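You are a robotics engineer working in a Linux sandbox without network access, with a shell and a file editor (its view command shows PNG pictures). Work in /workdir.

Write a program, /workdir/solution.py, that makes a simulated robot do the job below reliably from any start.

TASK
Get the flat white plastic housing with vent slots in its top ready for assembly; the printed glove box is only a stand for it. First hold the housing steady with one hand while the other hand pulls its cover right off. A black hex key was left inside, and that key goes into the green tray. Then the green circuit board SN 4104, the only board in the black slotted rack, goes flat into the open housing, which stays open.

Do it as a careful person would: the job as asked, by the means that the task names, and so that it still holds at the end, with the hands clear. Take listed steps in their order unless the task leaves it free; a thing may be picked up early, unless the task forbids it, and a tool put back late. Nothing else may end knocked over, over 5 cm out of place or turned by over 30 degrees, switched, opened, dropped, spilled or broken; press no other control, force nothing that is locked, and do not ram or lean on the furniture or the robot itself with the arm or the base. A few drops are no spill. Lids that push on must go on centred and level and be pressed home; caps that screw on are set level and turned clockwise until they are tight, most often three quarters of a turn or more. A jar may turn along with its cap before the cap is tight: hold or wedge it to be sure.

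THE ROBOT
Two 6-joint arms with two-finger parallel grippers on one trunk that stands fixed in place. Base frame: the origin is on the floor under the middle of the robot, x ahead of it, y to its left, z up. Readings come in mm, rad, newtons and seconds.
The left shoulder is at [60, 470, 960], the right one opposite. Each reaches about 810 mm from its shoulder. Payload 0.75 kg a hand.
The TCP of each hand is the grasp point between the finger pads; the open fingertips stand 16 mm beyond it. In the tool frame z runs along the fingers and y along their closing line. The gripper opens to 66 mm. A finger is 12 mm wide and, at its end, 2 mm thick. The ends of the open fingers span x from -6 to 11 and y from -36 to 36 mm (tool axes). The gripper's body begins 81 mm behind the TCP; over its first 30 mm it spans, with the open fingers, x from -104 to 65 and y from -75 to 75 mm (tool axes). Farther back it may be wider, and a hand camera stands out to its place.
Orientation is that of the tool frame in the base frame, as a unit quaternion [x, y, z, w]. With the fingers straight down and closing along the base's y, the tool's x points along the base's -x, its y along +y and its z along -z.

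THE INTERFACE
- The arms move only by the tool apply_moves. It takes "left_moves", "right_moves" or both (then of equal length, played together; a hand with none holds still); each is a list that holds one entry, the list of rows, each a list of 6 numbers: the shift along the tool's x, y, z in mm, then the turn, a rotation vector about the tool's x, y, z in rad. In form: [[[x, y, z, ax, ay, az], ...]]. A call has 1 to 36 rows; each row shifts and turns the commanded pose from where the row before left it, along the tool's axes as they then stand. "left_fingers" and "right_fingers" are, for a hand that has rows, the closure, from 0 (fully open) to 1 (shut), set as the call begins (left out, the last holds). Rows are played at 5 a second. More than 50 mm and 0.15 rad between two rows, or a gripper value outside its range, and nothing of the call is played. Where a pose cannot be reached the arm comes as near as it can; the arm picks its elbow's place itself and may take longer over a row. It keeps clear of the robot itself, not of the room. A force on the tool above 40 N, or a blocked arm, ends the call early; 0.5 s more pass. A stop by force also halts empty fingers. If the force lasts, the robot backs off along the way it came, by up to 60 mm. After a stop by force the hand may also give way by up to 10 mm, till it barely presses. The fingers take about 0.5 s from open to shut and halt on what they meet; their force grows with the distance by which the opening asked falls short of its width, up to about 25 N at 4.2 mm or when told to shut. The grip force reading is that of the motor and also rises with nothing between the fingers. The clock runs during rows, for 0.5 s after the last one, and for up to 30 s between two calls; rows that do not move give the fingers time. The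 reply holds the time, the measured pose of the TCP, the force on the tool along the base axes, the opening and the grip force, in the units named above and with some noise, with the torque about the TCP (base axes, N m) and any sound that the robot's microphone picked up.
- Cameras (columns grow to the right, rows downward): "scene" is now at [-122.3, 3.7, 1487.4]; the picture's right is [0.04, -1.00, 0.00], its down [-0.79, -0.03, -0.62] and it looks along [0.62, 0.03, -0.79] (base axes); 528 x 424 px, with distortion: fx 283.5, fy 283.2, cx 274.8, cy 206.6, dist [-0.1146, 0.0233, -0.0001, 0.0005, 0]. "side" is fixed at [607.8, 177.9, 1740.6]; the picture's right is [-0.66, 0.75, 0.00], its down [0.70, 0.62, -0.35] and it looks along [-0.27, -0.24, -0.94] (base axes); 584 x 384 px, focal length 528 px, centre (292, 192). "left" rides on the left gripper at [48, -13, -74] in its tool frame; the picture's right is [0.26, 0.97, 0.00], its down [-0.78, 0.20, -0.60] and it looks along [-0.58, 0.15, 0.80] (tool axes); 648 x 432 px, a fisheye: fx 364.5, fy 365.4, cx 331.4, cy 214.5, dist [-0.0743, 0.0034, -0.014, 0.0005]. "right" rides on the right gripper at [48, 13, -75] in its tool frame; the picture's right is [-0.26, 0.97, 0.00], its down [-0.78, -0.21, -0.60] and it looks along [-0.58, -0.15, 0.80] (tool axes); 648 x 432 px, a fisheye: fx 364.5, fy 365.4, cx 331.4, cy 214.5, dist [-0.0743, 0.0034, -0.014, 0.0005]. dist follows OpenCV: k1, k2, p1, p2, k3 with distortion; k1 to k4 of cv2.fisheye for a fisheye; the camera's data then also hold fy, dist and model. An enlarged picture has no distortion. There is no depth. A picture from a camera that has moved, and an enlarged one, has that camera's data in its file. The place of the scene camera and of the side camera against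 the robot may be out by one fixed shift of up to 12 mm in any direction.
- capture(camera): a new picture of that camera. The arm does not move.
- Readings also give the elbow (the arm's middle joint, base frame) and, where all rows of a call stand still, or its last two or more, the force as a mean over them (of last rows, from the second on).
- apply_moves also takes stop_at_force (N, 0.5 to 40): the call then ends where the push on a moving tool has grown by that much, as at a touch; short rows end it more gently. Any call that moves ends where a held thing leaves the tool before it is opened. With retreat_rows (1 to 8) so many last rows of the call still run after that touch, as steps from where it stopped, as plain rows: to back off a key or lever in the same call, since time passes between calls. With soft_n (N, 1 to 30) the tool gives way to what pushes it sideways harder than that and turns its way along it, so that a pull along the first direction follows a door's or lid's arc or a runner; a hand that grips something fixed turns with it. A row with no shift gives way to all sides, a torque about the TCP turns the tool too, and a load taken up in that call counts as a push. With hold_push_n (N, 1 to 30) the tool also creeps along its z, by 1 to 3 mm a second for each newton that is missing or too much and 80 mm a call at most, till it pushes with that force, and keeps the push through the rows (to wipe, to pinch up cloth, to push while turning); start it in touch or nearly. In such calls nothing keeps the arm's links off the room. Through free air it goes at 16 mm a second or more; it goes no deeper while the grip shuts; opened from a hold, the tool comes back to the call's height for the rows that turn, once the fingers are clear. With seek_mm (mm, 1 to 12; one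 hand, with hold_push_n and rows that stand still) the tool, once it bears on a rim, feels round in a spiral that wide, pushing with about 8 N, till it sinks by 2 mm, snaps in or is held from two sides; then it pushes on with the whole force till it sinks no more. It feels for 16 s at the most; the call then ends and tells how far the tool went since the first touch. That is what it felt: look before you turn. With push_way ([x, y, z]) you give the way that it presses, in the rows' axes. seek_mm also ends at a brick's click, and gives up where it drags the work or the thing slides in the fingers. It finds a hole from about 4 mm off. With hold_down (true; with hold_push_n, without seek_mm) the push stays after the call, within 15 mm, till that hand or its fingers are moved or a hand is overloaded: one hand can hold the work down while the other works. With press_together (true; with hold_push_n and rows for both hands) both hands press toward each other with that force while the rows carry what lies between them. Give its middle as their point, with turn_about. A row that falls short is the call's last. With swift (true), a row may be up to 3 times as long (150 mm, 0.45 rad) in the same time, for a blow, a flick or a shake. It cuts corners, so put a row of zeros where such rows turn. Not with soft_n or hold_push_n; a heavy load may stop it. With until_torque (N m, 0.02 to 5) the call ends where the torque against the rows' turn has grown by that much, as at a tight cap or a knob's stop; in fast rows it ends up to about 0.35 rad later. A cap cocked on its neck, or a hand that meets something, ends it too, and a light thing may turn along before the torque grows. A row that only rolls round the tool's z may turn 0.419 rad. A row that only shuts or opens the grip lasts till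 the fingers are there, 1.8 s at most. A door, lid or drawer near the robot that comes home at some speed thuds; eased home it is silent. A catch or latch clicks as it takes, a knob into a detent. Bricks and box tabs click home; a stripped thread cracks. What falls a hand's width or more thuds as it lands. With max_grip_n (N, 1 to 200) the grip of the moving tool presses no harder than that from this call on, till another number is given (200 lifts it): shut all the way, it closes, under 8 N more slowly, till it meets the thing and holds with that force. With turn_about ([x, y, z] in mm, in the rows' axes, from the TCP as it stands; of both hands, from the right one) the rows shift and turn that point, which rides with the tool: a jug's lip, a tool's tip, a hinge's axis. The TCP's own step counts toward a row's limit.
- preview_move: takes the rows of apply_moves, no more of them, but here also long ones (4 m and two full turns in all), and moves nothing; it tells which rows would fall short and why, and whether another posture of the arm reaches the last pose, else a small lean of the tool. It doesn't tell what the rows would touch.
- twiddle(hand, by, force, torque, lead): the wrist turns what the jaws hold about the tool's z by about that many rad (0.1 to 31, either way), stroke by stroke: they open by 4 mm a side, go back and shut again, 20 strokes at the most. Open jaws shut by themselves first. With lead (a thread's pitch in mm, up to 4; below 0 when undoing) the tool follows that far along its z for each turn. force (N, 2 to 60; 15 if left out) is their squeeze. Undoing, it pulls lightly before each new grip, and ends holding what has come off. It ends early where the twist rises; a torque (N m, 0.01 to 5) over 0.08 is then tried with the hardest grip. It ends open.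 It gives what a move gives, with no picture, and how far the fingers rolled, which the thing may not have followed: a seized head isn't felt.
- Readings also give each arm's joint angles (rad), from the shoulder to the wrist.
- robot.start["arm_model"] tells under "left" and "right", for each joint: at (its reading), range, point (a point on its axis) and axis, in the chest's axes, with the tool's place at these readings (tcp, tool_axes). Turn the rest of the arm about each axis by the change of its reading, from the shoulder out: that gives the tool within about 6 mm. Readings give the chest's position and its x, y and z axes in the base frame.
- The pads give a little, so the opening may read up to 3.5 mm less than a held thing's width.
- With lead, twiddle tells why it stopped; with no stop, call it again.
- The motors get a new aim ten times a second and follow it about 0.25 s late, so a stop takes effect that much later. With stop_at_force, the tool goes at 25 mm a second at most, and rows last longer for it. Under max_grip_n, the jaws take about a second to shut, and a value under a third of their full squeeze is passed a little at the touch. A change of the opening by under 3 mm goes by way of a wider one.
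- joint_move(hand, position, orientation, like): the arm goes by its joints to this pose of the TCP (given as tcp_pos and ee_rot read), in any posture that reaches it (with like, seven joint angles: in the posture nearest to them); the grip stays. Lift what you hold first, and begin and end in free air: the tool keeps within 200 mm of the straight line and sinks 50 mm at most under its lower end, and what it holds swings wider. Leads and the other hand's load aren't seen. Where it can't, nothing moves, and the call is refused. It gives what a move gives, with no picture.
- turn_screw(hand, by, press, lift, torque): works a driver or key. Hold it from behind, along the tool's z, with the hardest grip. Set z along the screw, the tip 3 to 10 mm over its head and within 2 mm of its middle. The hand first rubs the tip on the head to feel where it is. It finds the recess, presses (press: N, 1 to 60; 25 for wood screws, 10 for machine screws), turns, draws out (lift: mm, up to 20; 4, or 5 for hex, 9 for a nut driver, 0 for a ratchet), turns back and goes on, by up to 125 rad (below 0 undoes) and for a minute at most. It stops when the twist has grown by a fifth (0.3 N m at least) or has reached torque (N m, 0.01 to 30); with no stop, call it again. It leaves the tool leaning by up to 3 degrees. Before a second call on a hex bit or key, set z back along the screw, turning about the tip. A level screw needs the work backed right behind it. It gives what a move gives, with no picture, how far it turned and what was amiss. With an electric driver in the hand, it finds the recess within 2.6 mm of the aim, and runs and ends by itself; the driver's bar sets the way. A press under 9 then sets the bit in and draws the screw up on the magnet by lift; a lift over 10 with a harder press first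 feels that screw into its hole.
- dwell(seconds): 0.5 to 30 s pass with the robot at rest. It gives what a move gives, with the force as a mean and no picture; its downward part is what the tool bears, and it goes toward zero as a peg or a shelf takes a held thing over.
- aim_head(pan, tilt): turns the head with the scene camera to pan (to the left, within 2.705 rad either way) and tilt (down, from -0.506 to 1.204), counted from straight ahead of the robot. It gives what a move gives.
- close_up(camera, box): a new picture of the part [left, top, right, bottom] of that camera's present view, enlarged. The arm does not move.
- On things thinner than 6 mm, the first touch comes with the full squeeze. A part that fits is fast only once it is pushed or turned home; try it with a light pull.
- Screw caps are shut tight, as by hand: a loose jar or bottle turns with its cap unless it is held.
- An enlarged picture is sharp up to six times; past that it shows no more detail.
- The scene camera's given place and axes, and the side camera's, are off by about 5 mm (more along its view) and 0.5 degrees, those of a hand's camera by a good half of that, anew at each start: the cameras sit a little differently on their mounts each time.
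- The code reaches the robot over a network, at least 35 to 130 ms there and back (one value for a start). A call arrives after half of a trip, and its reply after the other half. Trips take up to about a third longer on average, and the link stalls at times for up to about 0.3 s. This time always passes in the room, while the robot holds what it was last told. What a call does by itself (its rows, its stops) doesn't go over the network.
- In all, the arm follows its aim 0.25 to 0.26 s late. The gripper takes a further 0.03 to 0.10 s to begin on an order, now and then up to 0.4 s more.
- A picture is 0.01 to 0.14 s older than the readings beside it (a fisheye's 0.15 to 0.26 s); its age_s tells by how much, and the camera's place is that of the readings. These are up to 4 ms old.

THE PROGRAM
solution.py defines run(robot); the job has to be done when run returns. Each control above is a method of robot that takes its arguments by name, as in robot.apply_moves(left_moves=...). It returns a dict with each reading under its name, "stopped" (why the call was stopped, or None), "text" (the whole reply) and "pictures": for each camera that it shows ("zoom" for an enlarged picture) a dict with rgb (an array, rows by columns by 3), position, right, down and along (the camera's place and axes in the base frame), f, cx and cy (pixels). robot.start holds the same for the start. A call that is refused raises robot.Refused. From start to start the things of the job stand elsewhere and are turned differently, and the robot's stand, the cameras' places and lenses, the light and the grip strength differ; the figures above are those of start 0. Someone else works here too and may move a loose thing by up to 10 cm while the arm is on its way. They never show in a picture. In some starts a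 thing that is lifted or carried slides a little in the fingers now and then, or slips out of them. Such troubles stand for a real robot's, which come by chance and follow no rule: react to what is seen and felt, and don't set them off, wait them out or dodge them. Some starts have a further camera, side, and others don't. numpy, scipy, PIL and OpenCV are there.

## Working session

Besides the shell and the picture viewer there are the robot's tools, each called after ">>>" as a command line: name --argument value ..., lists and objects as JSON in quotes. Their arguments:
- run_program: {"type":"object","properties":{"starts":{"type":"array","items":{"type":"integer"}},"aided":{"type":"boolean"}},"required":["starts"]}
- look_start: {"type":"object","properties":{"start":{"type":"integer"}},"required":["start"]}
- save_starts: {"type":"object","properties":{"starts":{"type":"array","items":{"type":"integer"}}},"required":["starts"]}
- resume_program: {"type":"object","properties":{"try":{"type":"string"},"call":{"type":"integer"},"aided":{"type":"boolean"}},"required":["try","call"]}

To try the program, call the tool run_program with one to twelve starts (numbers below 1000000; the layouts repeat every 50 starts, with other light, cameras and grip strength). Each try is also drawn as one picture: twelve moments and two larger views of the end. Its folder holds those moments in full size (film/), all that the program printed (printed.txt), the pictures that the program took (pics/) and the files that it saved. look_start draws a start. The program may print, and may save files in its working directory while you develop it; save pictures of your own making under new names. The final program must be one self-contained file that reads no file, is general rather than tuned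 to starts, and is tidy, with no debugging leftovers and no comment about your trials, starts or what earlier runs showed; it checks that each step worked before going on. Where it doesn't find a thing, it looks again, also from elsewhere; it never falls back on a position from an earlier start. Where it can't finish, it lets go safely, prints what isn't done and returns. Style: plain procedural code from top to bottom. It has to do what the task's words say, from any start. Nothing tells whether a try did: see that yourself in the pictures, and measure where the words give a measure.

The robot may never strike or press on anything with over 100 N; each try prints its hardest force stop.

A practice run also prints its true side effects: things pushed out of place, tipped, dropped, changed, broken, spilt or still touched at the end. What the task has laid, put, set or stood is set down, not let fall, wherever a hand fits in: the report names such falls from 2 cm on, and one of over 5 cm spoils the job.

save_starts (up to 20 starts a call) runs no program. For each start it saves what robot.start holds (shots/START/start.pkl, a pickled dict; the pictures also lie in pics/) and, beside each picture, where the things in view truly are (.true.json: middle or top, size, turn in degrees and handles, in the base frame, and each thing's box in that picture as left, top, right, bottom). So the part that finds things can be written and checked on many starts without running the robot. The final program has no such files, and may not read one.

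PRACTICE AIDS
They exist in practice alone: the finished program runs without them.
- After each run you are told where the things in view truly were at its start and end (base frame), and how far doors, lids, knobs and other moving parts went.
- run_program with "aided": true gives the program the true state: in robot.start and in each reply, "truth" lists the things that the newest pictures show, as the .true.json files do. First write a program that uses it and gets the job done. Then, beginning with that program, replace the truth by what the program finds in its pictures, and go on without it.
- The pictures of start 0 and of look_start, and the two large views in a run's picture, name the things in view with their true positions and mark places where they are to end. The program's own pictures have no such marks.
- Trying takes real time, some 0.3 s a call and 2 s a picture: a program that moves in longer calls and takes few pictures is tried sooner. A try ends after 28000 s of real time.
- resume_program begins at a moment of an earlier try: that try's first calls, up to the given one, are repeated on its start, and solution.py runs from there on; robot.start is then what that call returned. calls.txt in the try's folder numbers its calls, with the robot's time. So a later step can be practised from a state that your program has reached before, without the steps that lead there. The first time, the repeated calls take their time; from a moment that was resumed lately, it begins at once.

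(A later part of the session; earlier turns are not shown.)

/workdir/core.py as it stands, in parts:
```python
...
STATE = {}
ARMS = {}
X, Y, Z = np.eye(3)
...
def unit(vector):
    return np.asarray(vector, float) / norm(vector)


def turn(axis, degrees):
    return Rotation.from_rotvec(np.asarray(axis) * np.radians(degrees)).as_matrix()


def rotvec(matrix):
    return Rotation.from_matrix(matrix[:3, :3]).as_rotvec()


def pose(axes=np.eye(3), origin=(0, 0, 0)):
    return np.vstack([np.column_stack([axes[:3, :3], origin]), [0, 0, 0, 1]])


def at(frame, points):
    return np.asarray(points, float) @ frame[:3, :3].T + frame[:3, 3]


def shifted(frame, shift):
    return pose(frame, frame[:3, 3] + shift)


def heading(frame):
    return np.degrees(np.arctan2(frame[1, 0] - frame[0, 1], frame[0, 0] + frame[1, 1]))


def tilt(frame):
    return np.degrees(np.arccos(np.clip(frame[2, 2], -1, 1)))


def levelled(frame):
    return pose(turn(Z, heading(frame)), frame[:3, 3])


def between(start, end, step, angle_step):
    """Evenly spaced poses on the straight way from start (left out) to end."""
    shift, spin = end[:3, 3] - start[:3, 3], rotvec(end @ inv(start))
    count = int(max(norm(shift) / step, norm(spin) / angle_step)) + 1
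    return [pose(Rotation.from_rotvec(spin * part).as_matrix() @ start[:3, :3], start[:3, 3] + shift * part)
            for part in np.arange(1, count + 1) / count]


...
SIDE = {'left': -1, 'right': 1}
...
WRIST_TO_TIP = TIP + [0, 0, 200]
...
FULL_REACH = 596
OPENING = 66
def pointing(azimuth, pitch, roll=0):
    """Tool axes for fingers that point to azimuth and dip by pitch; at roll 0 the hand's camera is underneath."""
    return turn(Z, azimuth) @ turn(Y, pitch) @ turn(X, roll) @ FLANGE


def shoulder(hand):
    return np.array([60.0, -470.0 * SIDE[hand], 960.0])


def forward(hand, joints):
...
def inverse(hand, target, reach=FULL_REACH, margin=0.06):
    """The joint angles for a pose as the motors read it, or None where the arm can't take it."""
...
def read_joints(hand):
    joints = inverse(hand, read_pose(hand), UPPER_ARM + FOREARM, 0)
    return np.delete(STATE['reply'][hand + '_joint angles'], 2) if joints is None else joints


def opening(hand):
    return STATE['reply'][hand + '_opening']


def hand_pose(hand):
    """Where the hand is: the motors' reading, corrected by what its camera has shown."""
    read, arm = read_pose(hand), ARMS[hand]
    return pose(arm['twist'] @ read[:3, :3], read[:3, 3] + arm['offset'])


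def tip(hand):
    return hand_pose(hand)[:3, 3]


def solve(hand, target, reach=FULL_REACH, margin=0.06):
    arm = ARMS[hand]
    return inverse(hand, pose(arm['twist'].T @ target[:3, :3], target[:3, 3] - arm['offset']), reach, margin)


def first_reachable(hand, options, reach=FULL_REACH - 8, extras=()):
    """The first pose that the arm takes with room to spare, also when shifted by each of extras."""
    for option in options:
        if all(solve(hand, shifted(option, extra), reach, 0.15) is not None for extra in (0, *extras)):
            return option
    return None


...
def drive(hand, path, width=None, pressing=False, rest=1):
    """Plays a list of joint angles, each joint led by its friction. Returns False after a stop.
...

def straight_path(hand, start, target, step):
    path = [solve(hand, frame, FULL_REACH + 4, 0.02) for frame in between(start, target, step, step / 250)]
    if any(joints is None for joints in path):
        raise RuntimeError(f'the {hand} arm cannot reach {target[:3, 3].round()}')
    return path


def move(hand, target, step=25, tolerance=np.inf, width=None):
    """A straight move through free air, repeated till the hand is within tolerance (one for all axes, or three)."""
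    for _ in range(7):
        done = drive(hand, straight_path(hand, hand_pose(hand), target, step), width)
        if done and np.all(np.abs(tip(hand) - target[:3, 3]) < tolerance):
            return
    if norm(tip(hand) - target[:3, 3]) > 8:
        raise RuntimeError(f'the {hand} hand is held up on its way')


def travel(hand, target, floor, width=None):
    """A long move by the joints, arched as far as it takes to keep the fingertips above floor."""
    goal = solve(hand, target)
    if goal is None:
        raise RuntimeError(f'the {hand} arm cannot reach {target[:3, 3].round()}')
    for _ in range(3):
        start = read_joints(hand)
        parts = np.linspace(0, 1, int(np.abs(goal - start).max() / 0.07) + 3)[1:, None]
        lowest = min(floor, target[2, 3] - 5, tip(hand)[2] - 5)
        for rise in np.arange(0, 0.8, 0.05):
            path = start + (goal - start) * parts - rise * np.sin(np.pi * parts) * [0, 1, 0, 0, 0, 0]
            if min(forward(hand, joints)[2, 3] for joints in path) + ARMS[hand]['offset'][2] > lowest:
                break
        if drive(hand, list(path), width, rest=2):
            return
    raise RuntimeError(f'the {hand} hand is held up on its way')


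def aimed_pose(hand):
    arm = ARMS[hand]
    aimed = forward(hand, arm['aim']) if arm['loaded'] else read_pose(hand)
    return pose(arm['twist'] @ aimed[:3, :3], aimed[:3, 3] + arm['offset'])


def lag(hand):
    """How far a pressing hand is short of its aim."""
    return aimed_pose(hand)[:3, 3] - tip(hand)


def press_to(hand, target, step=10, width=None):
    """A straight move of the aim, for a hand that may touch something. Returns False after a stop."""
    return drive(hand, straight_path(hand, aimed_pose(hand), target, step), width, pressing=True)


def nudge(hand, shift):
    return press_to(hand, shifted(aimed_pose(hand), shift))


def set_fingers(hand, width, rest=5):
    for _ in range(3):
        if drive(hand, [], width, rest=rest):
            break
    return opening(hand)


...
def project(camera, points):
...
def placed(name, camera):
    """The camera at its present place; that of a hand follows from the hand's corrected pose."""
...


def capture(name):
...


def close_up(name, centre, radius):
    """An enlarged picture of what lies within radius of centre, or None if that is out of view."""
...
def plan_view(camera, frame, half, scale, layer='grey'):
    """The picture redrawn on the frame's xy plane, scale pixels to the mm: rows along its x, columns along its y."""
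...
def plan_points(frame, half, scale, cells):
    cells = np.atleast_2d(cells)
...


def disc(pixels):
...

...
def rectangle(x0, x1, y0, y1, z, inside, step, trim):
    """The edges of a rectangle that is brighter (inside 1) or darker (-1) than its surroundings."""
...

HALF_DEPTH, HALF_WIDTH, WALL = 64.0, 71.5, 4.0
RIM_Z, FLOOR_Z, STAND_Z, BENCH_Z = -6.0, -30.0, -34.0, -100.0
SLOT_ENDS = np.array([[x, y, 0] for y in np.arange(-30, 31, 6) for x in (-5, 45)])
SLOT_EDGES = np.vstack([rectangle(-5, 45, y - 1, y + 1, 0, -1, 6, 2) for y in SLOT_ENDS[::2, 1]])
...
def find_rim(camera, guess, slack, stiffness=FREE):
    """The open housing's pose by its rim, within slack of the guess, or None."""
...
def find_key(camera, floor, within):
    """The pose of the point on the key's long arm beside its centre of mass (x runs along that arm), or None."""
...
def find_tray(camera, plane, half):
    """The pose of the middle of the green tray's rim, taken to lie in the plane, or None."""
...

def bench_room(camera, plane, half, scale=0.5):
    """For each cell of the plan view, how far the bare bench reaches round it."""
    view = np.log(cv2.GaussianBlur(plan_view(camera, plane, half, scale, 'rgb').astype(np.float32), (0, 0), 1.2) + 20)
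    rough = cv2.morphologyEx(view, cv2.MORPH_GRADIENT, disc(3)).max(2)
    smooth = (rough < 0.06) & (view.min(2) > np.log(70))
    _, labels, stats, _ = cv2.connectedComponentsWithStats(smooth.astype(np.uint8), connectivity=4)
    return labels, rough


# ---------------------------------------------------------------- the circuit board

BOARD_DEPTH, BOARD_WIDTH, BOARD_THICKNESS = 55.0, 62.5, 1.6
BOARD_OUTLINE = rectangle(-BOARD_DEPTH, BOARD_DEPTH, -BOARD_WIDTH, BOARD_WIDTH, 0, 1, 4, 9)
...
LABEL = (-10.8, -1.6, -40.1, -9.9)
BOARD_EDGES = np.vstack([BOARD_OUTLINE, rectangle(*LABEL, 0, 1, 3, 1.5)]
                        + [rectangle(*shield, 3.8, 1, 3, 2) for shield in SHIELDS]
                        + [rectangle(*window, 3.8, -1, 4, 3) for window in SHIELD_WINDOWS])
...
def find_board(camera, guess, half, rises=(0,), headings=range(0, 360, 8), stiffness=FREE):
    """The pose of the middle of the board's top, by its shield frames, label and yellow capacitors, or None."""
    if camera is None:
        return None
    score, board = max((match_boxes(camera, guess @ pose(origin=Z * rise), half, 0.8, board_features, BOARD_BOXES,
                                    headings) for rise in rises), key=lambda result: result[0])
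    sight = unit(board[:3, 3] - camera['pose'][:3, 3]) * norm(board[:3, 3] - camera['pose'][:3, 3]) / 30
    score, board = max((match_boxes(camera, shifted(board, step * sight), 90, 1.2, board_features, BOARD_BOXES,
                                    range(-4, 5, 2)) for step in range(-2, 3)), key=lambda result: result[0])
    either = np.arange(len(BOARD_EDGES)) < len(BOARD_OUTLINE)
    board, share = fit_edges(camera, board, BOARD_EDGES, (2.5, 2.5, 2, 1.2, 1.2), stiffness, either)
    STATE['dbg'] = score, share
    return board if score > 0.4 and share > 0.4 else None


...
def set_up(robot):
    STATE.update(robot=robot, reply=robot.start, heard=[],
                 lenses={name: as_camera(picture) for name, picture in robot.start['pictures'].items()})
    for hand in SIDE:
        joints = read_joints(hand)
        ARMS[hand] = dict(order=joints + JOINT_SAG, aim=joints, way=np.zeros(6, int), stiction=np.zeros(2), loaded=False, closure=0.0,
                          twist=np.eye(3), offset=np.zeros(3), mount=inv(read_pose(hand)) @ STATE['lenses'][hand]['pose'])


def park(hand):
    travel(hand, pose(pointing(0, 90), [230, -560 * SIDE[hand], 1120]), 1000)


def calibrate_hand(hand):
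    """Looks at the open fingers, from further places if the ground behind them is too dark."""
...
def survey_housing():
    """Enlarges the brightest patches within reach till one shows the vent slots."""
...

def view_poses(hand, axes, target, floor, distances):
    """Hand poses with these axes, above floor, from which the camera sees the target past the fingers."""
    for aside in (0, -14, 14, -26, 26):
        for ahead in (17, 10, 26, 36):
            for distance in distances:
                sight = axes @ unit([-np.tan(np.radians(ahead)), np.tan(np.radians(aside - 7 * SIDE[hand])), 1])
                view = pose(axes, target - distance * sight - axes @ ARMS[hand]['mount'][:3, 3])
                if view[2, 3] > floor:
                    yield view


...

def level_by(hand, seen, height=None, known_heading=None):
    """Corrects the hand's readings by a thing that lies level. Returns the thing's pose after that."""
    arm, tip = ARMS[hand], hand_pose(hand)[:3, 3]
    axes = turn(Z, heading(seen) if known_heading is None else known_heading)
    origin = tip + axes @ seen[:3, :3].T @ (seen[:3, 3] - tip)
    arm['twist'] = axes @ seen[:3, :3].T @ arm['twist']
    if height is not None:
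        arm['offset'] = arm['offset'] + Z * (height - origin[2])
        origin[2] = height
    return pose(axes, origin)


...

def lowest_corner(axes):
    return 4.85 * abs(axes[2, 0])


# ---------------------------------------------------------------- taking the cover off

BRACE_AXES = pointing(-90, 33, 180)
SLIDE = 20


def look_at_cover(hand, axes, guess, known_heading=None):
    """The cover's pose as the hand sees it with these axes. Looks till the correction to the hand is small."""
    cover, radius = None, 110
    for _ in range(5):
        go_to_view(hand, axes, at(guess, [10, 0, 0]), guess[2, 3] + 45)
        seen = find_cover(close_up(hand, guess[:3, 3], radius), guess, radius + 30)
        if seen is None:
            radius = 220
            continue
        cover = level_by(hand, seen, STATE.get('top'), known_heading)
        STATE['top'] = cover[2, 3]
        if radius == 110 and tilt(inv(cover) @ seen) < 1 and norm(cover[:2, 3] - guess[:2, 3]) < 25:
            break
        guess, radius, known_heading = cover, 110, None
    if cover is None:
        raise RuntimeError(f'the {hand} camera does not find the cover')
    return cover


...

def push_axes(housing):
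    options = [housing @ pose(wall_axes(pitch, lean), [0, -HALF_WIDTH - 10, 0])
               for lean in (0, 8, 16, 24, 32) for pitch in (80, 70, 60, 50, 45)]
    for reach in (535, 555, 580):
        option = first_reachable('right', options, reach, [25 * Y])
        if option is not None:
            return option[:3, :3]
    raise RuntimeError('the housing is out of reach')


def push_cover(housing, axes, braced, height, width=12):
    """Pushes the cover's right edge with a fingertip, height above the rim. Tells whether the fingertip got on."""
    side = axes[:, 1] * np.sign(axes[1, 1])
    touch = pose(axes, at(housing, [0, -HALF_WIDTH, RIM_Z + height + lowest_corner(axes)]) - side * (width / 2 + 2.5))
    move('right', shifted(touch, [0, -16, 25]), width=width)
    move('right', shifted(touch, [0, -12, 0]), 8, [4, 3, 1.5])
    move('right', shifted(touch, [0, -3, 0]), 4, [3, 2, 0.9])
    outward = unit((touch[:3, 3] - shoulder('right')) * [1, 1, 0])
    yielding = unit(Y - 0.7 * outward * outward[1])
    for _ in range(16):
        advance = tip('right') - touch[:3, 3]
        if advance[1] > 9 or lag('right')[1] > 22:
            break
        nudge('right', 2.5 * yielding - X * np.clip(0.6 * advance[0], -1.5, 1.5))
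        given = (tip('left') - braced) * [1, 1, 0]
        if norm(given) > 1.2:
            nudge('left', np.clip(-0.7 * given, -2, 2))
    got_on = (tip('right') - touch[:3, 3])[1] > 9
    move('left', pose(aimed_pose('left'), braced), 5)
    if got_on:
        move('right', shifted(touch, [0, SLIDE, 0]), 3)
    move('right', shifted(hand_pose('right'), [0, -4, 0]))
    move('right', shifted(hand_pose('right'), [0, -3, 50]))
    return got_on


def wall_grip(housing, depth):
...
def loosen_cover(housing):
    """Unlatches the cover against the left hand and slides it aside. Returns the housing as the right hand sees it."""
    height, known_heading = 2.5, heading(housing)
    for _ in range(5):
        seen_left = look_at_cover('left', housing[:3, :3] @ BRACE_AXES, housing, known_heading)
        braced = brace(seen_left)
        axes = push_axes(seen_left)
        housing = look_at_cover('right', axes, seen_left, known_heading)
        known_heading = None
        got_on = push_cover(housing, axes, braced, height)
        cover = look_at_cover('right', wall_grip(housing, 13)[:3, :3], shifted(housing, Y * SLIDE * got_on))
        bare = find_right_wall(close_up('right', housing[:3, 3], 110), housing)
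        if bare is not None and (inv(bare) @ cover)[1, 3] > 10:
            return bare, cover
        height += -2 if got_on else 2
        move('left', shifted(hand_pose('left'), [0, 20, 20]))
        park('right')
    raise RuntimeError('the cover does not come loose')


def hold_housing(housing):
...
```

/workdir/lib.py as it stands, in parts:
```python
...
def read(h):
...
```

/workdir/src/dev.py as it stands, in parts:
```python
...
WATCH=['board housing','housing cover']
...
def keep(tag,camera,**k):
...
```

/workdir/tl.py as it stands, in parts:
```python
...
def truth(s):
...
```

View /workdir/a.png

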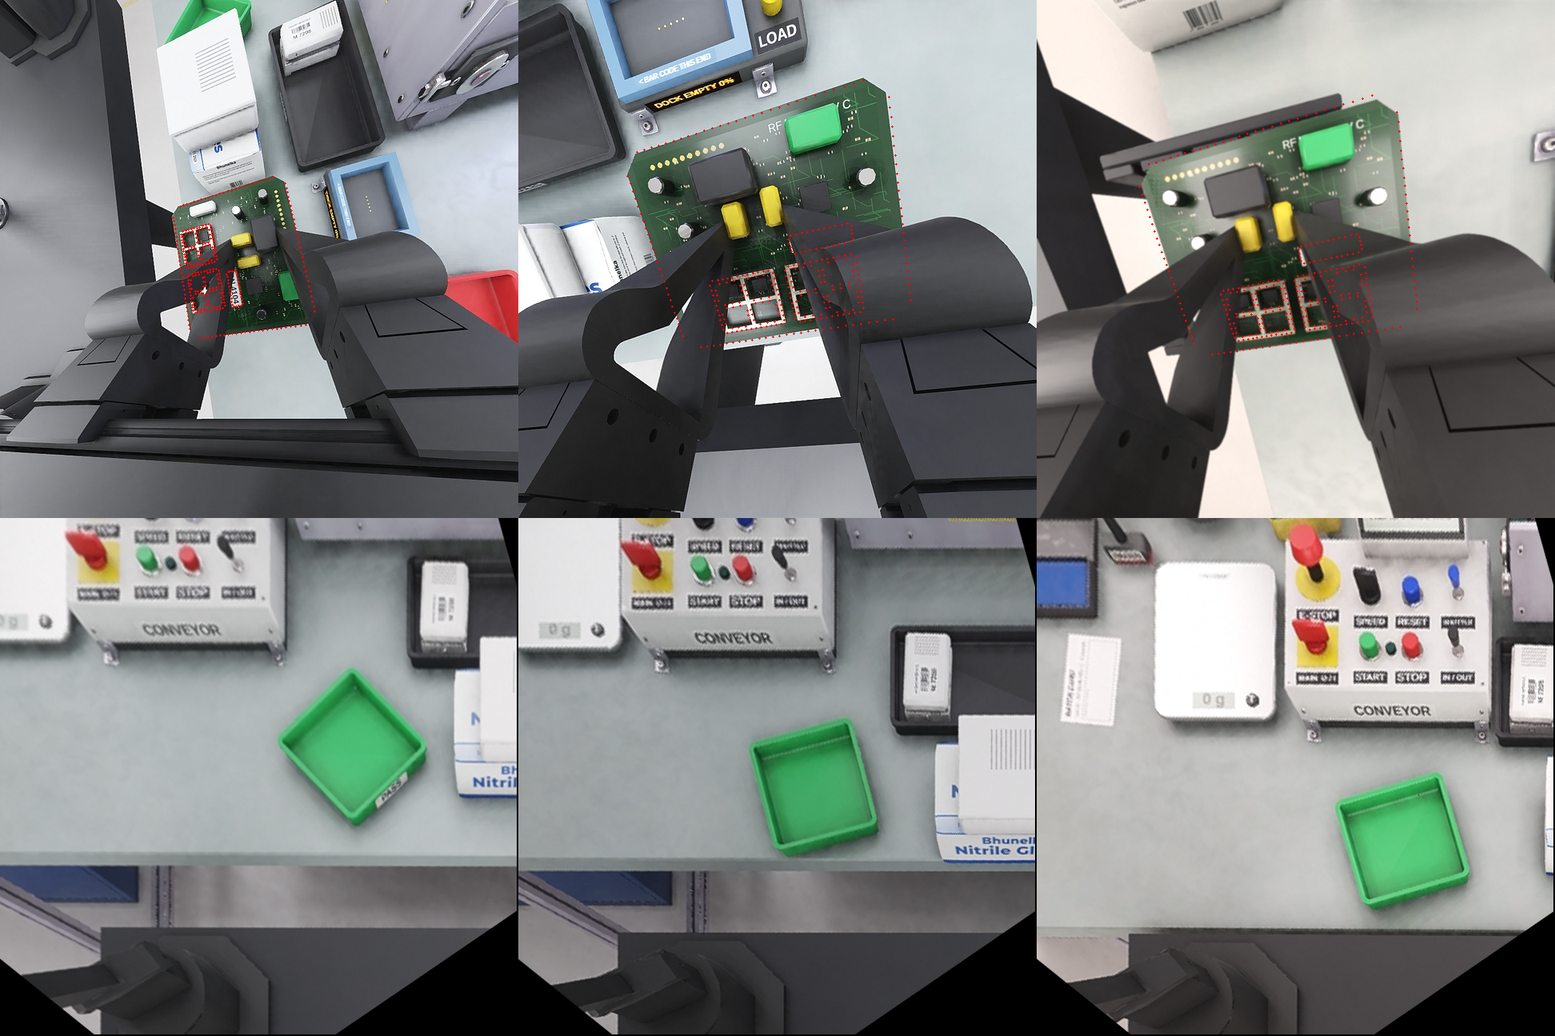

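```bash
cd /workdir && python3 - <<'E'
s=open('src/p0.py').read()
s=s.replace('''def solve(hand, target, reach=FULL_REACH, margin=0.06):
    arm = ARMS[hand]
    return inverse(hand, pose(arm['twist'].T @ target[:3, :3], target[:3, 3] - arm['offset']), reach, margin)
''','''def as_read(hand, target):
    return pose(ARMS[hand]['twist'].T @ target[:3, :3], target[:3, 3] - ARMS[hand]['offset'])


def solve(hand, target, reach=FULL_REACH, margin=0.06):
    return inverse(hand, as_read(hand, target), reach, margin)


def strain(hand, *targets):
    """How far the arm has to stretch beyond its comfortable reach for these poses; infinite where it can't."""
    if any(solve(hand, target, FULL_REACH - 5, 0.15) is None for target in targets):
        return np.inf
    return max(0, *(norm(at(as_read(hand, target), -WRIST_TO_TIP) - shoulder(hand)) - 520 for target in targets))


def hand_points(width=OPENING):
    """Points on the outside of the fingers, their rail and the cameras, in the hand's frame."""
    fingers = [[x, side * y, -back] for back in (0, 4, 8, 13, 18, 24, 31, 39, 48, 58, 70) for side in (-1, 1)
               for x in (-4.85 - 0.34 * back, 4.85 + 0.2 * back) for y in (width / 2, width / 2 + 1.9 + 0.42 * back)]
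    rail = [[x, y, -97] for x in (-20, 20) for y in (-75, 75)]
    cameras = [[x, y, z] for x, z in ((-126, -130), (-111, -104), (-65, -100), (65, -97)) for y in (-30, 30)]
    return np.array(fingers + rail + cameras)


def collides(points, boxes):
    """Whether a point lies in one of the boxes (frame, x0, x1, y0, y1, top), which reach down to the ground."""
    for frame, x0, x1, y0, y1, top in boxes:
        x, y, z = at(inv(frame), points).T
        if np.any((x0 < x) & (x < x1) & (y0 < y) & (y < y1) & (z < top)):
            return True
    return False
''')
old=s[s.index('def straight_path'):s.index('def aimed_pose')]
new='''def straight_path(hand, start, target, step):
    """The joint angles along a straight way, or None where the arm can't follow it."""
    path = [solve(hand, frame, FULL_REACH + 4, 0.02) for frame in between(start, target, step, step / 250)]
    if any(joints is None for joints in path) or np.abs(np.diff(path, axis=0)).max(initial=0) > 0.35:
        return None
    return path


def joint_path(hand, target, floor, body):
    """A way by the joints, arched as far as it takes to keep the points of body above floor."""
    start, goal = read_joints(hand), solve(hand, target)
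    if goal is None:
        return None
    parts = np.linspace(0, 1, int(np.abs(goal - start).max() / 0.07) + 3)[1:, None]
    floor = min(floor, at(target, body)[:, 2].min() - 5, at(hand_pose(hand), body)[:, 2].min() - 5)
    for rise in np.arange(0, 0.8, 0.05):
        path = start + (goal - start) * parts - rise * np.sin(np.pi * parts) * [0, 1, 0, 0, 0, 0]
        if min(at(forward(hand, joints), body)[:, 2].min() for joints in path) + ARMS[hand]['offset'][2] > floor:
            break
    return list(path)


def follow(hand, path, target, width=None, pressing=False):
    if path is None:
        raise RuntimeError(f'the {hand} arm cannot reach {target[:3, 3].round()}')
    return drive(hand, path, width, pressing)


def move(hand, target, step=25, tolerance=np.inf, width=None):
    """A straight move through free air, repeated till the hand is within tolerance (one for all axes, or three)."""
    for _ in range(7):
        done = follow(hand, straight_path(hand, hand_pose(hand), target, step), target, width)
        if done and np.all(np.abs(tip(hand) - target[:3, 3]) < tolerance):
            return
    if norm(tip(hand) - target[:3, 3]) > 8:
        raise RuntimeError(f'the {hand} hand is held up on its way')


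def shift_hand(hand, shift, step=15):
    """Moves by as much of the shift as the arm reaches."""
    for part in (1, 0.8, 0.6, 0.4, 0.2):
        target = shifted(hand_pose(hand), part * np.asarray(shift))
        if straight_path(hand, hand_pose(hand), target, step) is not None:
            return move(hand, target, step)


def travel(hand, target, width=None, load=np.zeros((0, 3)), step=25):
    """A move up, across above all that stands on the bench, and down; load has the corners of a held thing."""
    body, floor = np.vstack([hand_points(), load]), STATE['floor']
    if (norm(at(target, body) - at(hand_pose(hand), body), axis=1).max() < 70
            and straight_path(hand, hand_pose(hand), target, step) is not None):
        return move(hand, target, step, width=width)
    rise = floor - at(hand_pose(hand), body)[:, 2].min()
    if rise > 3:
        shift_hand(hand, Z * rise, step)
    rise = max(0, floor - at(target, body)[:, 2].min())
    above = first_reachable(hand, [shifted(target, Z * rise * part) for part in (1, 0.7, 0.4)], FULL_REACH - 4)
    above = target if above is None else above
    for _ in range(4):
        path = straight_path(hand, hand_pose(hand), above, step) if len(load) else None
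        if follow(hand, path or joint_path(hand, above, floor, body), above, width):
            return move(hand, target, step) if rise > 0 else None
    raise RuntimeError(f'the {hand} hand is held up on its way')


'''
s=s.replace(old,new)
s=s.replace("    return drive(hand, straight_path(hand, aimed_pose(hand), target, step), width, pressing=True)","    return follow(hand, straight_path(hand, aimed_pose(hand), target, step), target, width, pressing=True)")
s=s.replace('''def set_fingers''','''def lower_onto(hand, target, beyond):
    """Goes down to the target, and up to beyond farther, till the hand is borne. Returns its height above the target."""
    free = press_to(hand, shifted(target, Z * 1.5), 4)
    while free and lag(hand)[2] > -2.5 and aimed_pose(hand)[2, 3] > target[2, 3] - beyond:
        free = nudge(hand, -2 * Z)
    if lag(hand)[2] < -2:
        nudge(hand, -Z * (lag(hand)[2] + 1.5))
    return tip(hand)[2] - target[2, 3]


def set_fingers''')
open('src/p0.py','w').write(s)

s=open('src/p1.py').read()
old=s[s.index('def bench_room'):s.index('# ---------------------------------------------------------------- the circuit board')]
s=s.replace(old,'''def bench_room(camera, plane, half, scale):
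    """For each cell of the plan view, how far the bare bench reaches round it. The plane's origin is on the bench."""
    view = cv2.GaussianBlur(plan_view(camera, plane, half, scale, 'rgb').astype(np.float32), (0, 0), 2.5 * scale)
    smooth = (cv2.morphologyEx(np.log(view + 20), cv2.MORPH_GRADIENT, disc(3)).max(2) < 0.06) & (view.min(2) > 50)
    _, labels = cv2.connectedComponents(smooth.astype(np.uint8), connectivity=4)
    near = norm(np.indices(smooth.shape) / scale - half, axis=0) < 220
    bench = labels == np.bincount(labels[near & smooth], minlength=2).argmax()
    bench = cv2.morphologyEx(bench.astype(np.uint8), cv2.MORPH_CLOSE, disc(14 * scale))
    return cv2.distanceTransform(np.pad(bench, 1), cv2.DIST_L2, 5)[1:-1, 1:-1] / scale


''')
s=s.replace('''BOARD_EDGES = np.vstack([BOARD_OUTLINE, rectangle(*LABEL, 0, 1, 3, 1.5)]
''','''CAN_EDGES = np.array([[x + 3.2 * way[0], y + 3.2 * way[1], 11, *np.cross(Z, way), *-way]
                      for x, y in ((12, 36), (35, 43), (15, -46)) for way in turn(Z[None] * np.arange(8)[:, None], 45) @ X])
BOARD_EDGES = np.vstack([BOARD_OUTLINE, CAN_EDGES, rectangle(*LABEL, 0, 1, 3, 1.5)]
''')
s=s.replace("return board if score > 0.4 and share > 0.4 else None","return board if score > 0.4 and share > 0.3 else None")
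open('src/p1.py','w').write(s)

s=open('src/p3.py').read()
s=s.replace("STATE.update(robot=robot, reply=robot.start, heard=[],","STATE.update(robot=robot, reply=robot.start, heard=[], floor=shoulder('left')[2],")
s=s.replace("travel(hand, pose(pointing(0, 90), [230, -560 * SIDE[hand], 1120]), 1000)","travel(hand, pose(pointing(0, 90), [230, -560 * SIDE[hand], 1120]))")
old=s[s.index('def view_poses'):s.index('def level_by')]
s=s.replace(old,'''def scene_close_up(centre, radius):
    """Turns the head to a place and enlarges it."""
    way = centre - STATE['lenses']['scene']['pose'][:3, 3]
    STATE['robot'].aim_head(pan=float(np.arctan2(way[1], way[0])), tilt=float(np.arctan2(-way[2], norm(way[:2]))))
    capture('scene')
    return close_up('scene', centre, radius)


def survey_tray(housing):
    for aside, half in ((270, 260), (100, 520)):
        plane = shifted(housing, [0, aside, BENCH_Z + TRAY_HEIGHT / 2])
        tray = find_tray(scene_close_up(plane[:3, 3], half), plane, half)
        if tray is not None:
            return shifted(tray, Z * TRAY_HEIGHT / 2)
    raise RuntimeError('the green tray is not in sight')


def survey_board(housing):
    """The board's pose by the scene camera, looked for ever more widely on the right hand's side, or None."""
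    for ahead, aside, half in ((30, -290, 280), (0, -100, 280), (0, -480, 280)):
        plane = shifted(housing, [ahead, aside, BENCH_Z + RACK_HEIGHT / 2])
        camera = scene_close_up(plane[:3, 3], half)
        board = find_board(camera, plane, half + 30)
        if board is not None:
            return board, camera
    raise RuntimeError('the circuit board is not in sight')


def view_poses(hand, axes, target, floor):
    """Hand poses with these axes, above floor, from which the camera sees the target past the fingers."""
    for aside in (0, -14, 14, -26, 26):
        for ahead in (17, 10, 26, 36):
            for distance in (200, 170, 150, 230, 260):
                sight = axes @ unit([-np.tan(np.radians(ahead)), np.tan(np.radians(aside - 7 * SIDE[hand])), 1])
                view = pose(axes, target - distance * sight - axes @ ARMS[hand]['mount'][:3, 3])
                if view[2, 3] > floor:
                    yield view


def go_to_view(hand, axes, target, floor, width=OPENING, load=np.zeros((0, 3))):
    for reach in (570, FULL_REACH - 6):
        view = first_reachable(hand, view_poses(hand, axes[:3, :3], target, floor), reach)
        if view is not None:
            return travel(hand, view, width, load)
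    raise RuntimeError(f'the {hand} hand cannot get a view of {target.round()}')


''')
s=s.replace('''def lowest_corner(axes):
    return 4.85 * abs(axes[2, 0])
''','''def lowest_corner(axes):
    return 4.85 * abs(axes[2, 0])


def housing_boxes(housing, margin=3):
    """The open housing's walls and its stand, as boxes."""
    x, y = HALF_DEPTH + margin, HALF_WIDTH + margin
    thick, top = WALL + 2 * margin, RIM_Z + margin
    return [(housing, -x, thick - x, -y, y, top), (housing, x - thick, x, -y, y, top),
            (housing, -x, x, -y, thick - y, top), (housing, -x, x, y - thick, y, top),
            (housing, -x - 20, x + 20, -y - 70, y + 70, STAND_Z + 2)]
''')
open('src/p3.py','w').write(s)
s=open('src/p1.py').read()
s=s.replace("HALF_DEPTH, HALF_WIDTH, WALL = 64.0, 71.5, 4.0\n","HALF_DEPTH, HALF_WIDTH, WALL = 64.0, 71.5, 4.0\nTRAY_HEIGHT, TRAY_FLOOR, RACK_HEIGHT = 25.0, 4.0, 60.0\n")
open('src/p1.py','w').write(s)

s=open('src/p4.py').read()
s=s.replace("        STATE['top'] = cover[2, 3]\n","        STATE.update(top=cover[2, 3], floor=cover[2, 3] + 35)\n")
s=s.replace("wall_grip(housing, 13)[:3, :3]","wall_grip(housing, 13)")
s=s.replace("""    move('right', shifted(hand_pose('right'), [0, -4, 0]))
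    move('right', shifted(hand_pose('right'), [0, -3, 50]))
""","""    shift_hand('right', [0, -4, 0])
    shift_hand('right', [0, -3, 50])
""")
s=s.replace("        move('left', shifted(hand_pose('left'), [0, 20, 20]))\n","        withdraw_brace()\n")
s=s.replace('''def push_axes''','''def withdraw_brace():
    shift_hand('left', [0, 38, 4], 10)
    shift_hand('left', [0, 10, 70])


def push_axes''')
s+='''

def cover_rest(spot, azimuth, roll, depth, slope, pitch, width, back=0):
    """The left hand's pose under the near edge of the cover, whose far edge is on the bench and which slopes so."""
    axes, way, length = pointing(azimuth, pitch, roll), turn(Z, azimuth) @ X, 2 * HALF_WIDTH - depth
    edge_place = spot + way * (HALF_WIDTH - back) + turn(Z, azimuth) @ turn(Y, slope) @ [-length, 0, 0] + 2 * Z
    return pose(axes, edge_place + axes[:, 1] * np.sign(axes[2, 1]) * width / 2)


def choose_cover_spot(tray, roll, half=380, scale=0.5):
    """A bare place on the bench, and the way the hand has to point, for laying the cover down."""
    plane = pose(origin=tray[:3, 3] - Z * TRAY_HEIGHT)
    room = bench_room(scene_close_up(plane[:3, 3] + 100 * Y, half), plane, half, scale)
    cells = np.argwhere(room[::5, ::5] > 98) * 5
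    spots = plan_points(plane, half, scale, cells)
    costs = norm(spots - plane[:3, 3], axis=1) - 4 * np.minimum(room[tuple(cells.T)], 125)
    for least_room in (50, 0):
        for index in np.argsort(costs):
            for azimuth in (-90, -75, -60, -45, -30, -15, 0):
                behind = cells[index] - 170 * scale * turn(Z, azimuth)[:2, 0]
                rests = [shifted(cover_rest(spots[index], azimuth, roll, 15, 32, 32, 3), Z * 70),
                         cover_rest(spots[index], azimuth, roll, 15, 0, 50, 60, 35)]
                if map_coordinates(room, behind[:, None], order=0)[0] >= least_room and strain('left', *rests) < 50:
                    return spots[index], azimuth
    raise RuntimeError('there is no room on the bench for the cover')


def pinch_cover(cover, depth, roll):
    """Grips the cover's overhang with the left hand. Returns the hand's pose, or None if it got no hold."""
    pinch = cover @ pose(pointing(-90, 8, roll), [0, HALF_WIDTH - depth, -3])
    travel('left', shifted(pinch, [0, depth + 30, 50]), width=30)
    move('left', shifted(pinch, [0, depth + 12, 0]), 12, 3)
    move('left', pinch, 6, 3)
    if 2.5 < set_fingers('left', 0) < 9:
        return pinch
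    set_fingers('left', 30)
    withdraw_brace()
    return None


def lay_cover(spot, azimuth, roll, depth):
    """Sets the far edge on the bench, then lowers the near edge on the lower finger and draws that out."""
    corners = np.array([[x, 0, z] for x in (-HALF_DEPTH, HALF_DEPTH) for z in (0, 2 * HALF_WIDTH - depth)])
    touch = cover_rest(spot, azimuth, roll, depth, 32, 32, 3)
    travel('left', pose(pointing(azimuth, 12, roll), touch[:3, 3] + Z * 75), load=corners, step=15)
    move('left', shifted(touch, Z * 25), 12, 3)
    move('left', touch, 5)
    for width in (14, 30, 60):
        set_fingers('left', width, 2)
    press_to('left', cover_rest(spot, azimuth, roll, depth, 12, 42, 60), 6)
    press_to('left', cover_rest(spot, azimuth, roll, depth, 1, 50, 60, 6), 5)
    press_to('left', cover_rest(spot, azimuth, roll, depth, 0.5, 50, 60, 35), 4)
    shift_hand('left', Z * 120, 25)


def release_housing(housing):
    """Draws the housing a little toward the arm that would otherwise have to stretch, and lets it go."""
    right, left = (norm((housing[:3, 3] - shoulder(hand))[:2]) for hand in ('right', 'left'))
    shift = (np.clip(right - 630, 0, 36) * unit([-0.45, -0.9, 0]) if right > left
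             else np.clip(left - 640, 0, 36) * unit([-0.45, 0.9, 0]))
    if norm(shift) > 5:
        press_to('right', shifted(hand_pose('right'), shift), 4)
    set_fingers('right', 14)
    shift_hand('right', Z * 50, 10)
    park('right')
    return shifted(housing, shift)


def open_housing(housing, roll=90):
    """Takes the cover off the held housing and lays it on the bench. Returns the housing's pose."""
    housing, cover = loosen_cover(housing)
    depth = min((inv(housing) @ cover)[1, 3] - 4, 20)
    if not hold_housing(housing):
        raise RuntimeError("the right hand gets no hold of the housing's wall")
    withdraw_brace()
    park('left')
    spot, azimuth = choose_cover_spot(survey_tray(housing), roll)
    for _ in range(3):
        cover = look_at_cover('left', BRACE_AXES, cover)
        pinch = pinch_cover(cover, depth, roll)
        if pinch is not None:
            break
    else:
        raise RuntimeError('the left hand gets no hold of the cover')
    for pull, step in (([0, 25, 8], 5), ([0, 60, 45], 8), ([0, 150, 55], 15)):
        move('left', shifted(pinch, pull), step)
    lay_cover(spot, azimuth, roll, depth)
    return release_housing(housing)


# ---------------------------------------------------------------- the hex key

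def look_at_housing(hand, axes, guess):
    """The open housing's pose as the hand sees it with these axes, and the picture."""
    housing, slack = None, 20
    for _ in range(4):
        go_to_view(hand, axes, at(guess, [0, 0, -15]), guess[2, 3] + 40)
        camera = close_up(hand, guess[:3, 3], 90 + slack)
        seen = find_rim(camera, guess, slack)
        if seen is None:
            slack = 110
            continue
        housing = level_by(hand, seen, STATE['top'])
        if slack == 20 and tilt(seen) < 1.5:
            break
        guess, slack = housing, 20
    if housing is None:
        raise RuntimeError(f'the {hand} camera does not find the open housing')
    return housing, placed(hand, camera)


def key_grip(key, boxes, width):
    """The easiest pose for the left hand astride the key that keeps clear of the boxes, or None."""
    best, least = None, np.inf
    for pitch in (70, 60, 80, 90, 100, 110, 120, 52, 130, 45):
        for skew in (0, 10, -10, 20, -20, 30, -30):
            for back in (0, 180):
                axes = pointing(heading(key) + skew + back, pitch, 180)
                grip = pose(axes, key[:3, 3] + Z * (lowest_corner(axes) - 2.5))
                cost = 2 * abs(skew) + 0.5 * abs(pitch - 75)
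                if cost < least and not collides(at(grip, hand_points(width)), boxes):
                    cost += strain('left', grip, shifted(grip, Z * 70))
                    best, least = (grip, cost) if cost < least else (best, least)
    return best


def pick_key(housing, width=20):
    """Lifts the key out of the housing. Returns its pose in the hand, or None."""
    axes = first_reachable('left', [shifted(pose(pointing(-90, pitch, 180), housing[:3, 3]), [0, 50, 60])
                                    for pitch in (70, 60, 50, 40)], 570)
    for _ in range(3):
        housing, camera = look_at_housing('left', axes, housing)
        key = find_key(camera, shifted(housing, Z * FLOOR_Z), (HALF_DEPTH - 10, HALF_WIDTH - 10))
        if key is None:
            return None
        grip = key_grip(key, housing_boxes(housing), width)
        if grip is None:
            raise RuntimeError('the key lies where the hand cannot grip it')
        if norm(rotvec(grip @ inv(axes))) < 0.3:
            break
        axes = grip
    travel('left', shifted(grip, Z * 50), width)
    move('left', shifted(grip, Z * 16), 8, 2)
    lower_onto('left', grip, 7)
    set_fingers('left', 0)
    held = inv(grip) @ pose(turn(Z, heading(grip) if False else heading(key)), key[:3, 3])
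    shift_hand('left', Z * 12, 5)
    shift_hand('left', Z * 50, 10)
    return held if 1.5 < opening('left') < 9 else None


KEY_CORNERS = np.array([[x, y, -2.5] for x in (-37, 59) for y in (-33, 33)])


def place_key(held, tray):
    """Sets the held key down in the middle of the tray."""
    def lay(angle, rise):
        key = pose(turn(Z, angle), tray[:3, 3] + Z * (TRAY_FLOOR - TRAY_HEIGHT + 2.5 + rise))
        return key @ pose(origin=[-11, 0, 0]) @ inv(held)

    start = read_joints('left')
    costs = {angle: strain('left', lay(angle, 0), lay(angle, 130)) for angle in range(0, 360, 10)}
    costs = {angle: cost + 20 * np.abs(solve('left', lay(angle, 0)) - start).max()
             for angle, cost in costs.items() if cost < np.inf}
    angle = min(costs, key=costs.get)
    load = at(held, KEY_CORNERS)
    go_to_view('left', lay(angle, 0), tray[:3, 3], STATE['top'] - 5, None, load)
    seen = find_tray(close_up('left', tray[:3, 3], 200), pose(origin=tray[:3, 3]), 200)
    tray = tray if seen is None else seen
    move('left', lay(angle, 45), 15)
    move('left', lay(angle, 14), 8, 4)
    lower_onto('left', lay(angle, 0), 10)
    set_fingers('left', 18)
    shift_hand('left', Z * 60, 10)
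    return tray


# ---------------------------------------------------------------- the circuit board

BOARD_GRIPS = (((20.8, 12.0), 90, 35.5), ((10.0, 3.3), 0, 26.5))
BOARD_CORNERS = np.array([[x, y, -BOARD_THICKNESS] for x in (-BOARD_DEPTH, BOARD_DEPTH) for y in (-BOARD_WIDTH, BOARD_WIDTH)])


def in_rack(points, board, camera):
    """Whether a point beside the board and below the rack's top shows black, so that it may be in the rack."""
    x, y, _ = at(inv(board), points).T
    low = (points[:, 2] < STATE['top'] + BENCH_Z + RACK_HEIGHT + 6) & ((abs(x) > BOARD_DEPTH) | (abs(y) > BOARD_WIDTH))
    return low.any() and map_coordinates(camera['grey'], project(camera, points[low]).T[::-1], order=0).min() < 90


def laid_board(housing, flip, slope):
    """The board's pose on the housing's floor; with a slope, the edge far from the right shoulder is raised."""
    outward = unit((housing[:3, 3] - shoulder('right')) * [1, 1, 0])
    board = pose(turn(np.cross(outward, Z), slope) @ housing[:3, :3] @ turn(Z, flip), housing[:3, 3])
    return shifted(board, Z * (housing[2, 3] + FLOOR_Z - at(board, BOARD_CORNERS)[:, 2].min()))


def plan_board(board, camera, housing):
    """The easiest way to hold the board for both its taking and its laying: hand on board, span, flip and slope."""
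    best, least = None, np.inf
    for middle, azimuth, span in BOARD_GRIPS:
        points = hand_points(span + 14)
        for back in (0, 180):
            for pitch in (65, 75, 55, 85, 95, 105, 115, 48, 125, 42):
                axes = pointing(azimuth + back, pitch, 180)
                hold = pose(axes, [*middle, 1.5 + lowest_corner(axes)])
                taking = strain('right', board @ hold, shifted(board @ hold, Z * 110))
                if taking == np.inf or in_rack(at(board @ hold, points), board, camera):
                    continue
                for flip in (0, 180):
                    for slope in (0, 4, 8, 12, 15):
                        laying = laid_board(housing, flip, slope) @ hold
                        cost = 0.5 * taking + 8 * slope + 0.5 * abs(pitch - 70)
                        cost += strain('right', laying, shifted(laying, Z * 50)) if cost < least else np.inf
                        if cost < least and not collides(at(laying, points), housing_boxes(housing)):
                            cost += 15 * np.abs(solve('right', laying) - solve('right', board @ hold)).max()
                            best, least = ((hold, span, flip, slope), cost) if cost < least else (best, least)
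    if best is None:
        raise RuntimeError('the board lies where the hand cannot grip it')
    return best


def look_at_board(hold, guess):
    board, headings = None, range(-8, 9, 4)
    for _ in range(4):
        floor = max(guess[2, 3] + 45, STATE['top'] + BENCH_Z + RACK_HEIGHT + 20)
        go_to_view('right', guess @ hold, guess[:3, 3], floor)
        half = 120 if len(headings) < 10 else 200
        seen = find_board(close_up('right', guess[:3, 3], half), guess, half, (-25, 0, 25), headings)
        if seen is None:
            headings = range(0, 360, 8)
            continue
        board = level_by('right', seen) if tilt(seen) < 5 else seen
        if norm(rotvec(board @ inv(guess))) < 0.15 and norm(board[:3, 3] - guess[:3, 3]) < 25:
            break
        guess, headings = board, range(-8, 9, 4)
    return board


def board_in_hand(held):
    """The held board's pose in the right hand as its camera shows it, or None if the board is gone."""
    expected = hand_pose('right') @ held
    seen = find_board(close_up('right', expected[:3, 3], 85), expected, 105, (0,), range(-8, 9, 4))
    return None if seen is None else inv(hand_pose('right')) @ seen


def pick_board(board, hold, span):
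    grip = board @ hold
    travel('right', shifted(grip, Z * 45), span + 14)
    move('right', shifted(grip, Z * 20), 8, 2)
    move('right', grip, 5, [3, 3, 1.5])
    set_fingers('right', 0)
    shift_hand('right', Z * 12, 4)
    shift_hand('right', Z * (STATE['top'] + 25 - tip('right')[2]), 10)
    return abs(opening('right') - span) < 5


def place_board(held, laid, span):
    target = laid @ inv(held)
    travel('right', shifted(target, Z * 50), load=at(held, BOARD_CORNERS), step=15)
    seen = board_in_hand(held)
    target = target if seen is None else laid @ inv(seen)
    move('right', shifted(target, Z * 34), 8, 1.2)
    move('right', shifted(target, Z * 14), 4)
    lower_onto('right', target, 7)
    set_fingers('right', span + 12)
    shift_hand('right', Z * 50, 8)


def move_board(housing):
    board, camera = survey_board(housing)
    board = levelled(board) if tilt(board) < 5 else board
    hold, span, flip, slope = plan_board(board, camera, housing)
    print('plan', hold[:3, 2], span, flip, slope)
    housing, _ = look_at_housing('right', laid_board(housing, flip, slope) @ hold, housing)
    corrections = {name: ARMS['right'][name] for name in ('twist', 'offset')}
    board = look_at_board(hold, board)
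    pick_board(board, hold, span)
    held = board_in_hand(inv(hold))
    print('held', held if held is None else (hold @ held)[:3, 3])
    ARMS['right'].update(corrections)
    place_board(inv(hold) if held is None else held, laid_board(housing, flip, slope), span)
    return housing
'''
open('src/p4.py','w').write(s)
E
cat > src/exp.py <<'E'


def run(robot):
    set_up(robot)
    for hand in SIDE: calibrate_hand(hand)
    housing=open_housing(survey_housing())
    park('left'); tray=survey_tray(housing)
    WATCH[1]='hex key'
    held=pick_key(housing); print('held',held is not None)
    place_key(held,tray); park('left')
    WATCH[1]='circuit board'
    move_board(housing); park('right')
    keep('end',scene_close_up(housing[:3,3]+Y*130,250))
E
./mk.sh exp.py
cat > an17.py <<'E'
from core import *
from tl import truth
import core,time
STATE.update(top=900.)
for h in SIDE: ARMS[h]=dict(twist=np.eye(3),offset=np.zeros(3),mount=pose(origin=[44.5,13*SIDE[h],-90]))
for s in range(50):
    T=truth(s); H=pose(origin=[*T['board housing']['centre'][:2],900]); R=pose(origin=T['board rack']['centre']); b=T['circuit board']
    B=pose(turn(Z,b['yaw']+90),[*b['centre'][:2],b['foot_top_z'][0]+1.6])
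    core.in_rack=lambda p,board,c: collides(p,[(R,-78,78,57,76,36),(R,-78,78,-76,-57,36)]) and B[2,3]<850
    right, left = (norm((H[:3, 3] - shoulder(hand))[:2]) for hand in ('right', 'left'))
    shift = (np.clip(right - 630, 0, 36) * unit([-0.45, -0.9, 0]) if right > left else np.clip(left - 640, 0, 36) * unit([-0.45, 0.9, 0]))
    H=shifted(H,shift); t=time.time()
    try:
        hold,span,flip,slope=plan_board(B,None,H); L=laid_board(H,flip,slope)@hold
        z=hold[:3,2]; o=f"{'A' if span>30 else 'C'} p{np.degrees(np.arcsin(-z[2])):.0f} f{flip} s{slope} {strain('right',B@hold):.0f}/{strain('right',L):.0f} j{np.abs(solve('right',L)-solve('right',B@hold)).max():.1f}"
    except RuntimeError as e: o='NONE'
    ks=[]
    for yaw in (90,60,0,135):
        g=key_grip(H@pose(turn(Z,yaw),[17,-10,-27.5]),housing_boxes(H),20)
        ks.append('--' if g is None else f"{np.degrees(np.arcsin(-g[2,2])):.0f}/{strain('left',g):.0f}")
    if s%3==0 or B[2,3]<850 or norm(shift)>20: print(s,H[:2,3].round(),int(B[2,3]),o,'key',*ks)
    elif 'NONE' in o or '--' in ks: print(s,o,ks)
E
python3 an17.py
```

```text
0 [474. -20.] 861 C p65 f0 s0 0/51 j1.0 key 45/35 45/35 45/32 50/10
1 [474.  81.] 861 A p48 f0 s12 0/54 j0.5 key 45/0 45/0 52/0 60/0
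3 [440.   8.] 861 C p42 f0 s0 0/15 j1.0 key 45/0 45/0 45/0 52/0
4 [379. -85.] 861 C p75 f0 s0 0/0 j0.7 key 45/14 45/14 45/30 52/13
6 [424.  88.] 861 A p48 f0 s8 0/35 j0.6 key 60/0 52/0 60/0 70/0
7 [354.  50.] 807 C p75 f180 s0 0/57 j1.2 key 70/0 60/0 70/0 60/0
8 [448.  27.] 861 C p42 f0 s0 0/36 j1.0 key 45/0 45/0 45/2 52/0
9 [390.  42.] 861 A p55 f0 s4 0/6 j0.7 key 60/0 52/0 52/0 70/0
12 [505.  68.] 861 C p42 f0 s15 0/63 j0.9 key 45/0 45/12 45/0 52/0
13 [374. 107.] 861 A p55 f0 s4 0/46 j0.8 key 70/0 70/0 70/0 80/0
14 [340. -74.] 801 C p65 f180 s0 0/0 j0.6 key 45/0 45/0 45/7 52/0
15 [474.  42.] 861 C p42 f0 s0 0/60 j1.1 key 45/0 45/0 45/2 52/0
17 [374.  92.] 861 A p55 f0 s4 0/34 j0.7 key 70/0 70/0 70/0 80/0
18 [359.  84.] 801 A p75 f180 s8 0/23 j0.4 key 70/0 70/0 70/0 80/0
19 [474.  11.] 861 C p42 f0 s0 0/33 j0.9 key 45/17 45/17 45/6 50/0
20 [424.  49.] 861 C p42 f0 s0 0/46 j1.1 key 52/0 52/0 52/0 60/0
21 [374.  79.] 861 A p55 f0 s4 0/23 j0.7 key 70/0 60/0 70/0 80/0
22 [424.  72.] 861 A p55 f0 s4 0/50 j0.7 key 60/0 52/0 60/0 70/0
24 [440.  -4.] 861 C p42 f0 s0 0/5 j1.0 key 45/0 45/0 45/2 52/0
25 [374.  50.] 801 C p48 f180 s0 0/25 j2.7 key 70/0 60/0 60/0 70/0
26 [474.  63.] 807 C p55 f0 s15 0/56 j3.1 key 45/0 45/0 45/0 60/0
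27 [359.  50.] 861 A p55 f0 s4 0/0 j0.7 key 70/0 60/0 70/0 60/0
28 [424.  66.] 861 C p42 f0 s0 0/62 j1.2 key 60/0 52/1 60/0 60/0
29 [374. 102.] 801 A p55 f0 s4 0/42 j1.1 key 70/0 70/0 70/0 80/0
30 [434.  37.] 861 C p42 f0 s0 0/39 j1.1 key 52/0 52/4 45/0 60/0
31 [440.  10.] 807 C p65 f180 s0 0/45 j1.3 key 45/0 45/0 45/0 52/0
32 [378.  50.] 807 C p48 f0 s0 0/39 j2.5 key 70/0 60/3 60/0 70/0
33 [417.  49.] 861 C p42 f0 s0 0/44 j1.2 key 60/0 52/4 52/0 60/0
36 [440.  -7.] 861 C p42 f0 s0 0/2 j1.0 key 45/1 45/1 45/5 52/0
38 [380.  73.] 861 A p55 f0 s4 0/22 j0.7 key 70/0 60/0 70/0 70/0
39 [390. -53.] 861 C p65 f0 s0 0/0 j0.8 key 45/0 45/0 45/4 52/0
41 [474.  14.] 861 C p42 f0 s0 0/36 j0.9 key 45/15 45/15 45/4 52/0
42 [424. -62.] 861 C p65 f0 s0 0/0 j0.8 key 45/26 45/26 45/26 52/15
44 [373.  50.] 807 C p48 f0 s0 0/37 j2.5 key 70/0 60/0 60/0 70/0
45 [433.  68.] 861 A p55 f0 s4 0/53 j0.7 key 60/0 52/0 52/0 60/0
48 [351.  89.] 801 A p55 f0 s4 0/18 j0.7 key 70/0 70/0 70/0 80/0
```

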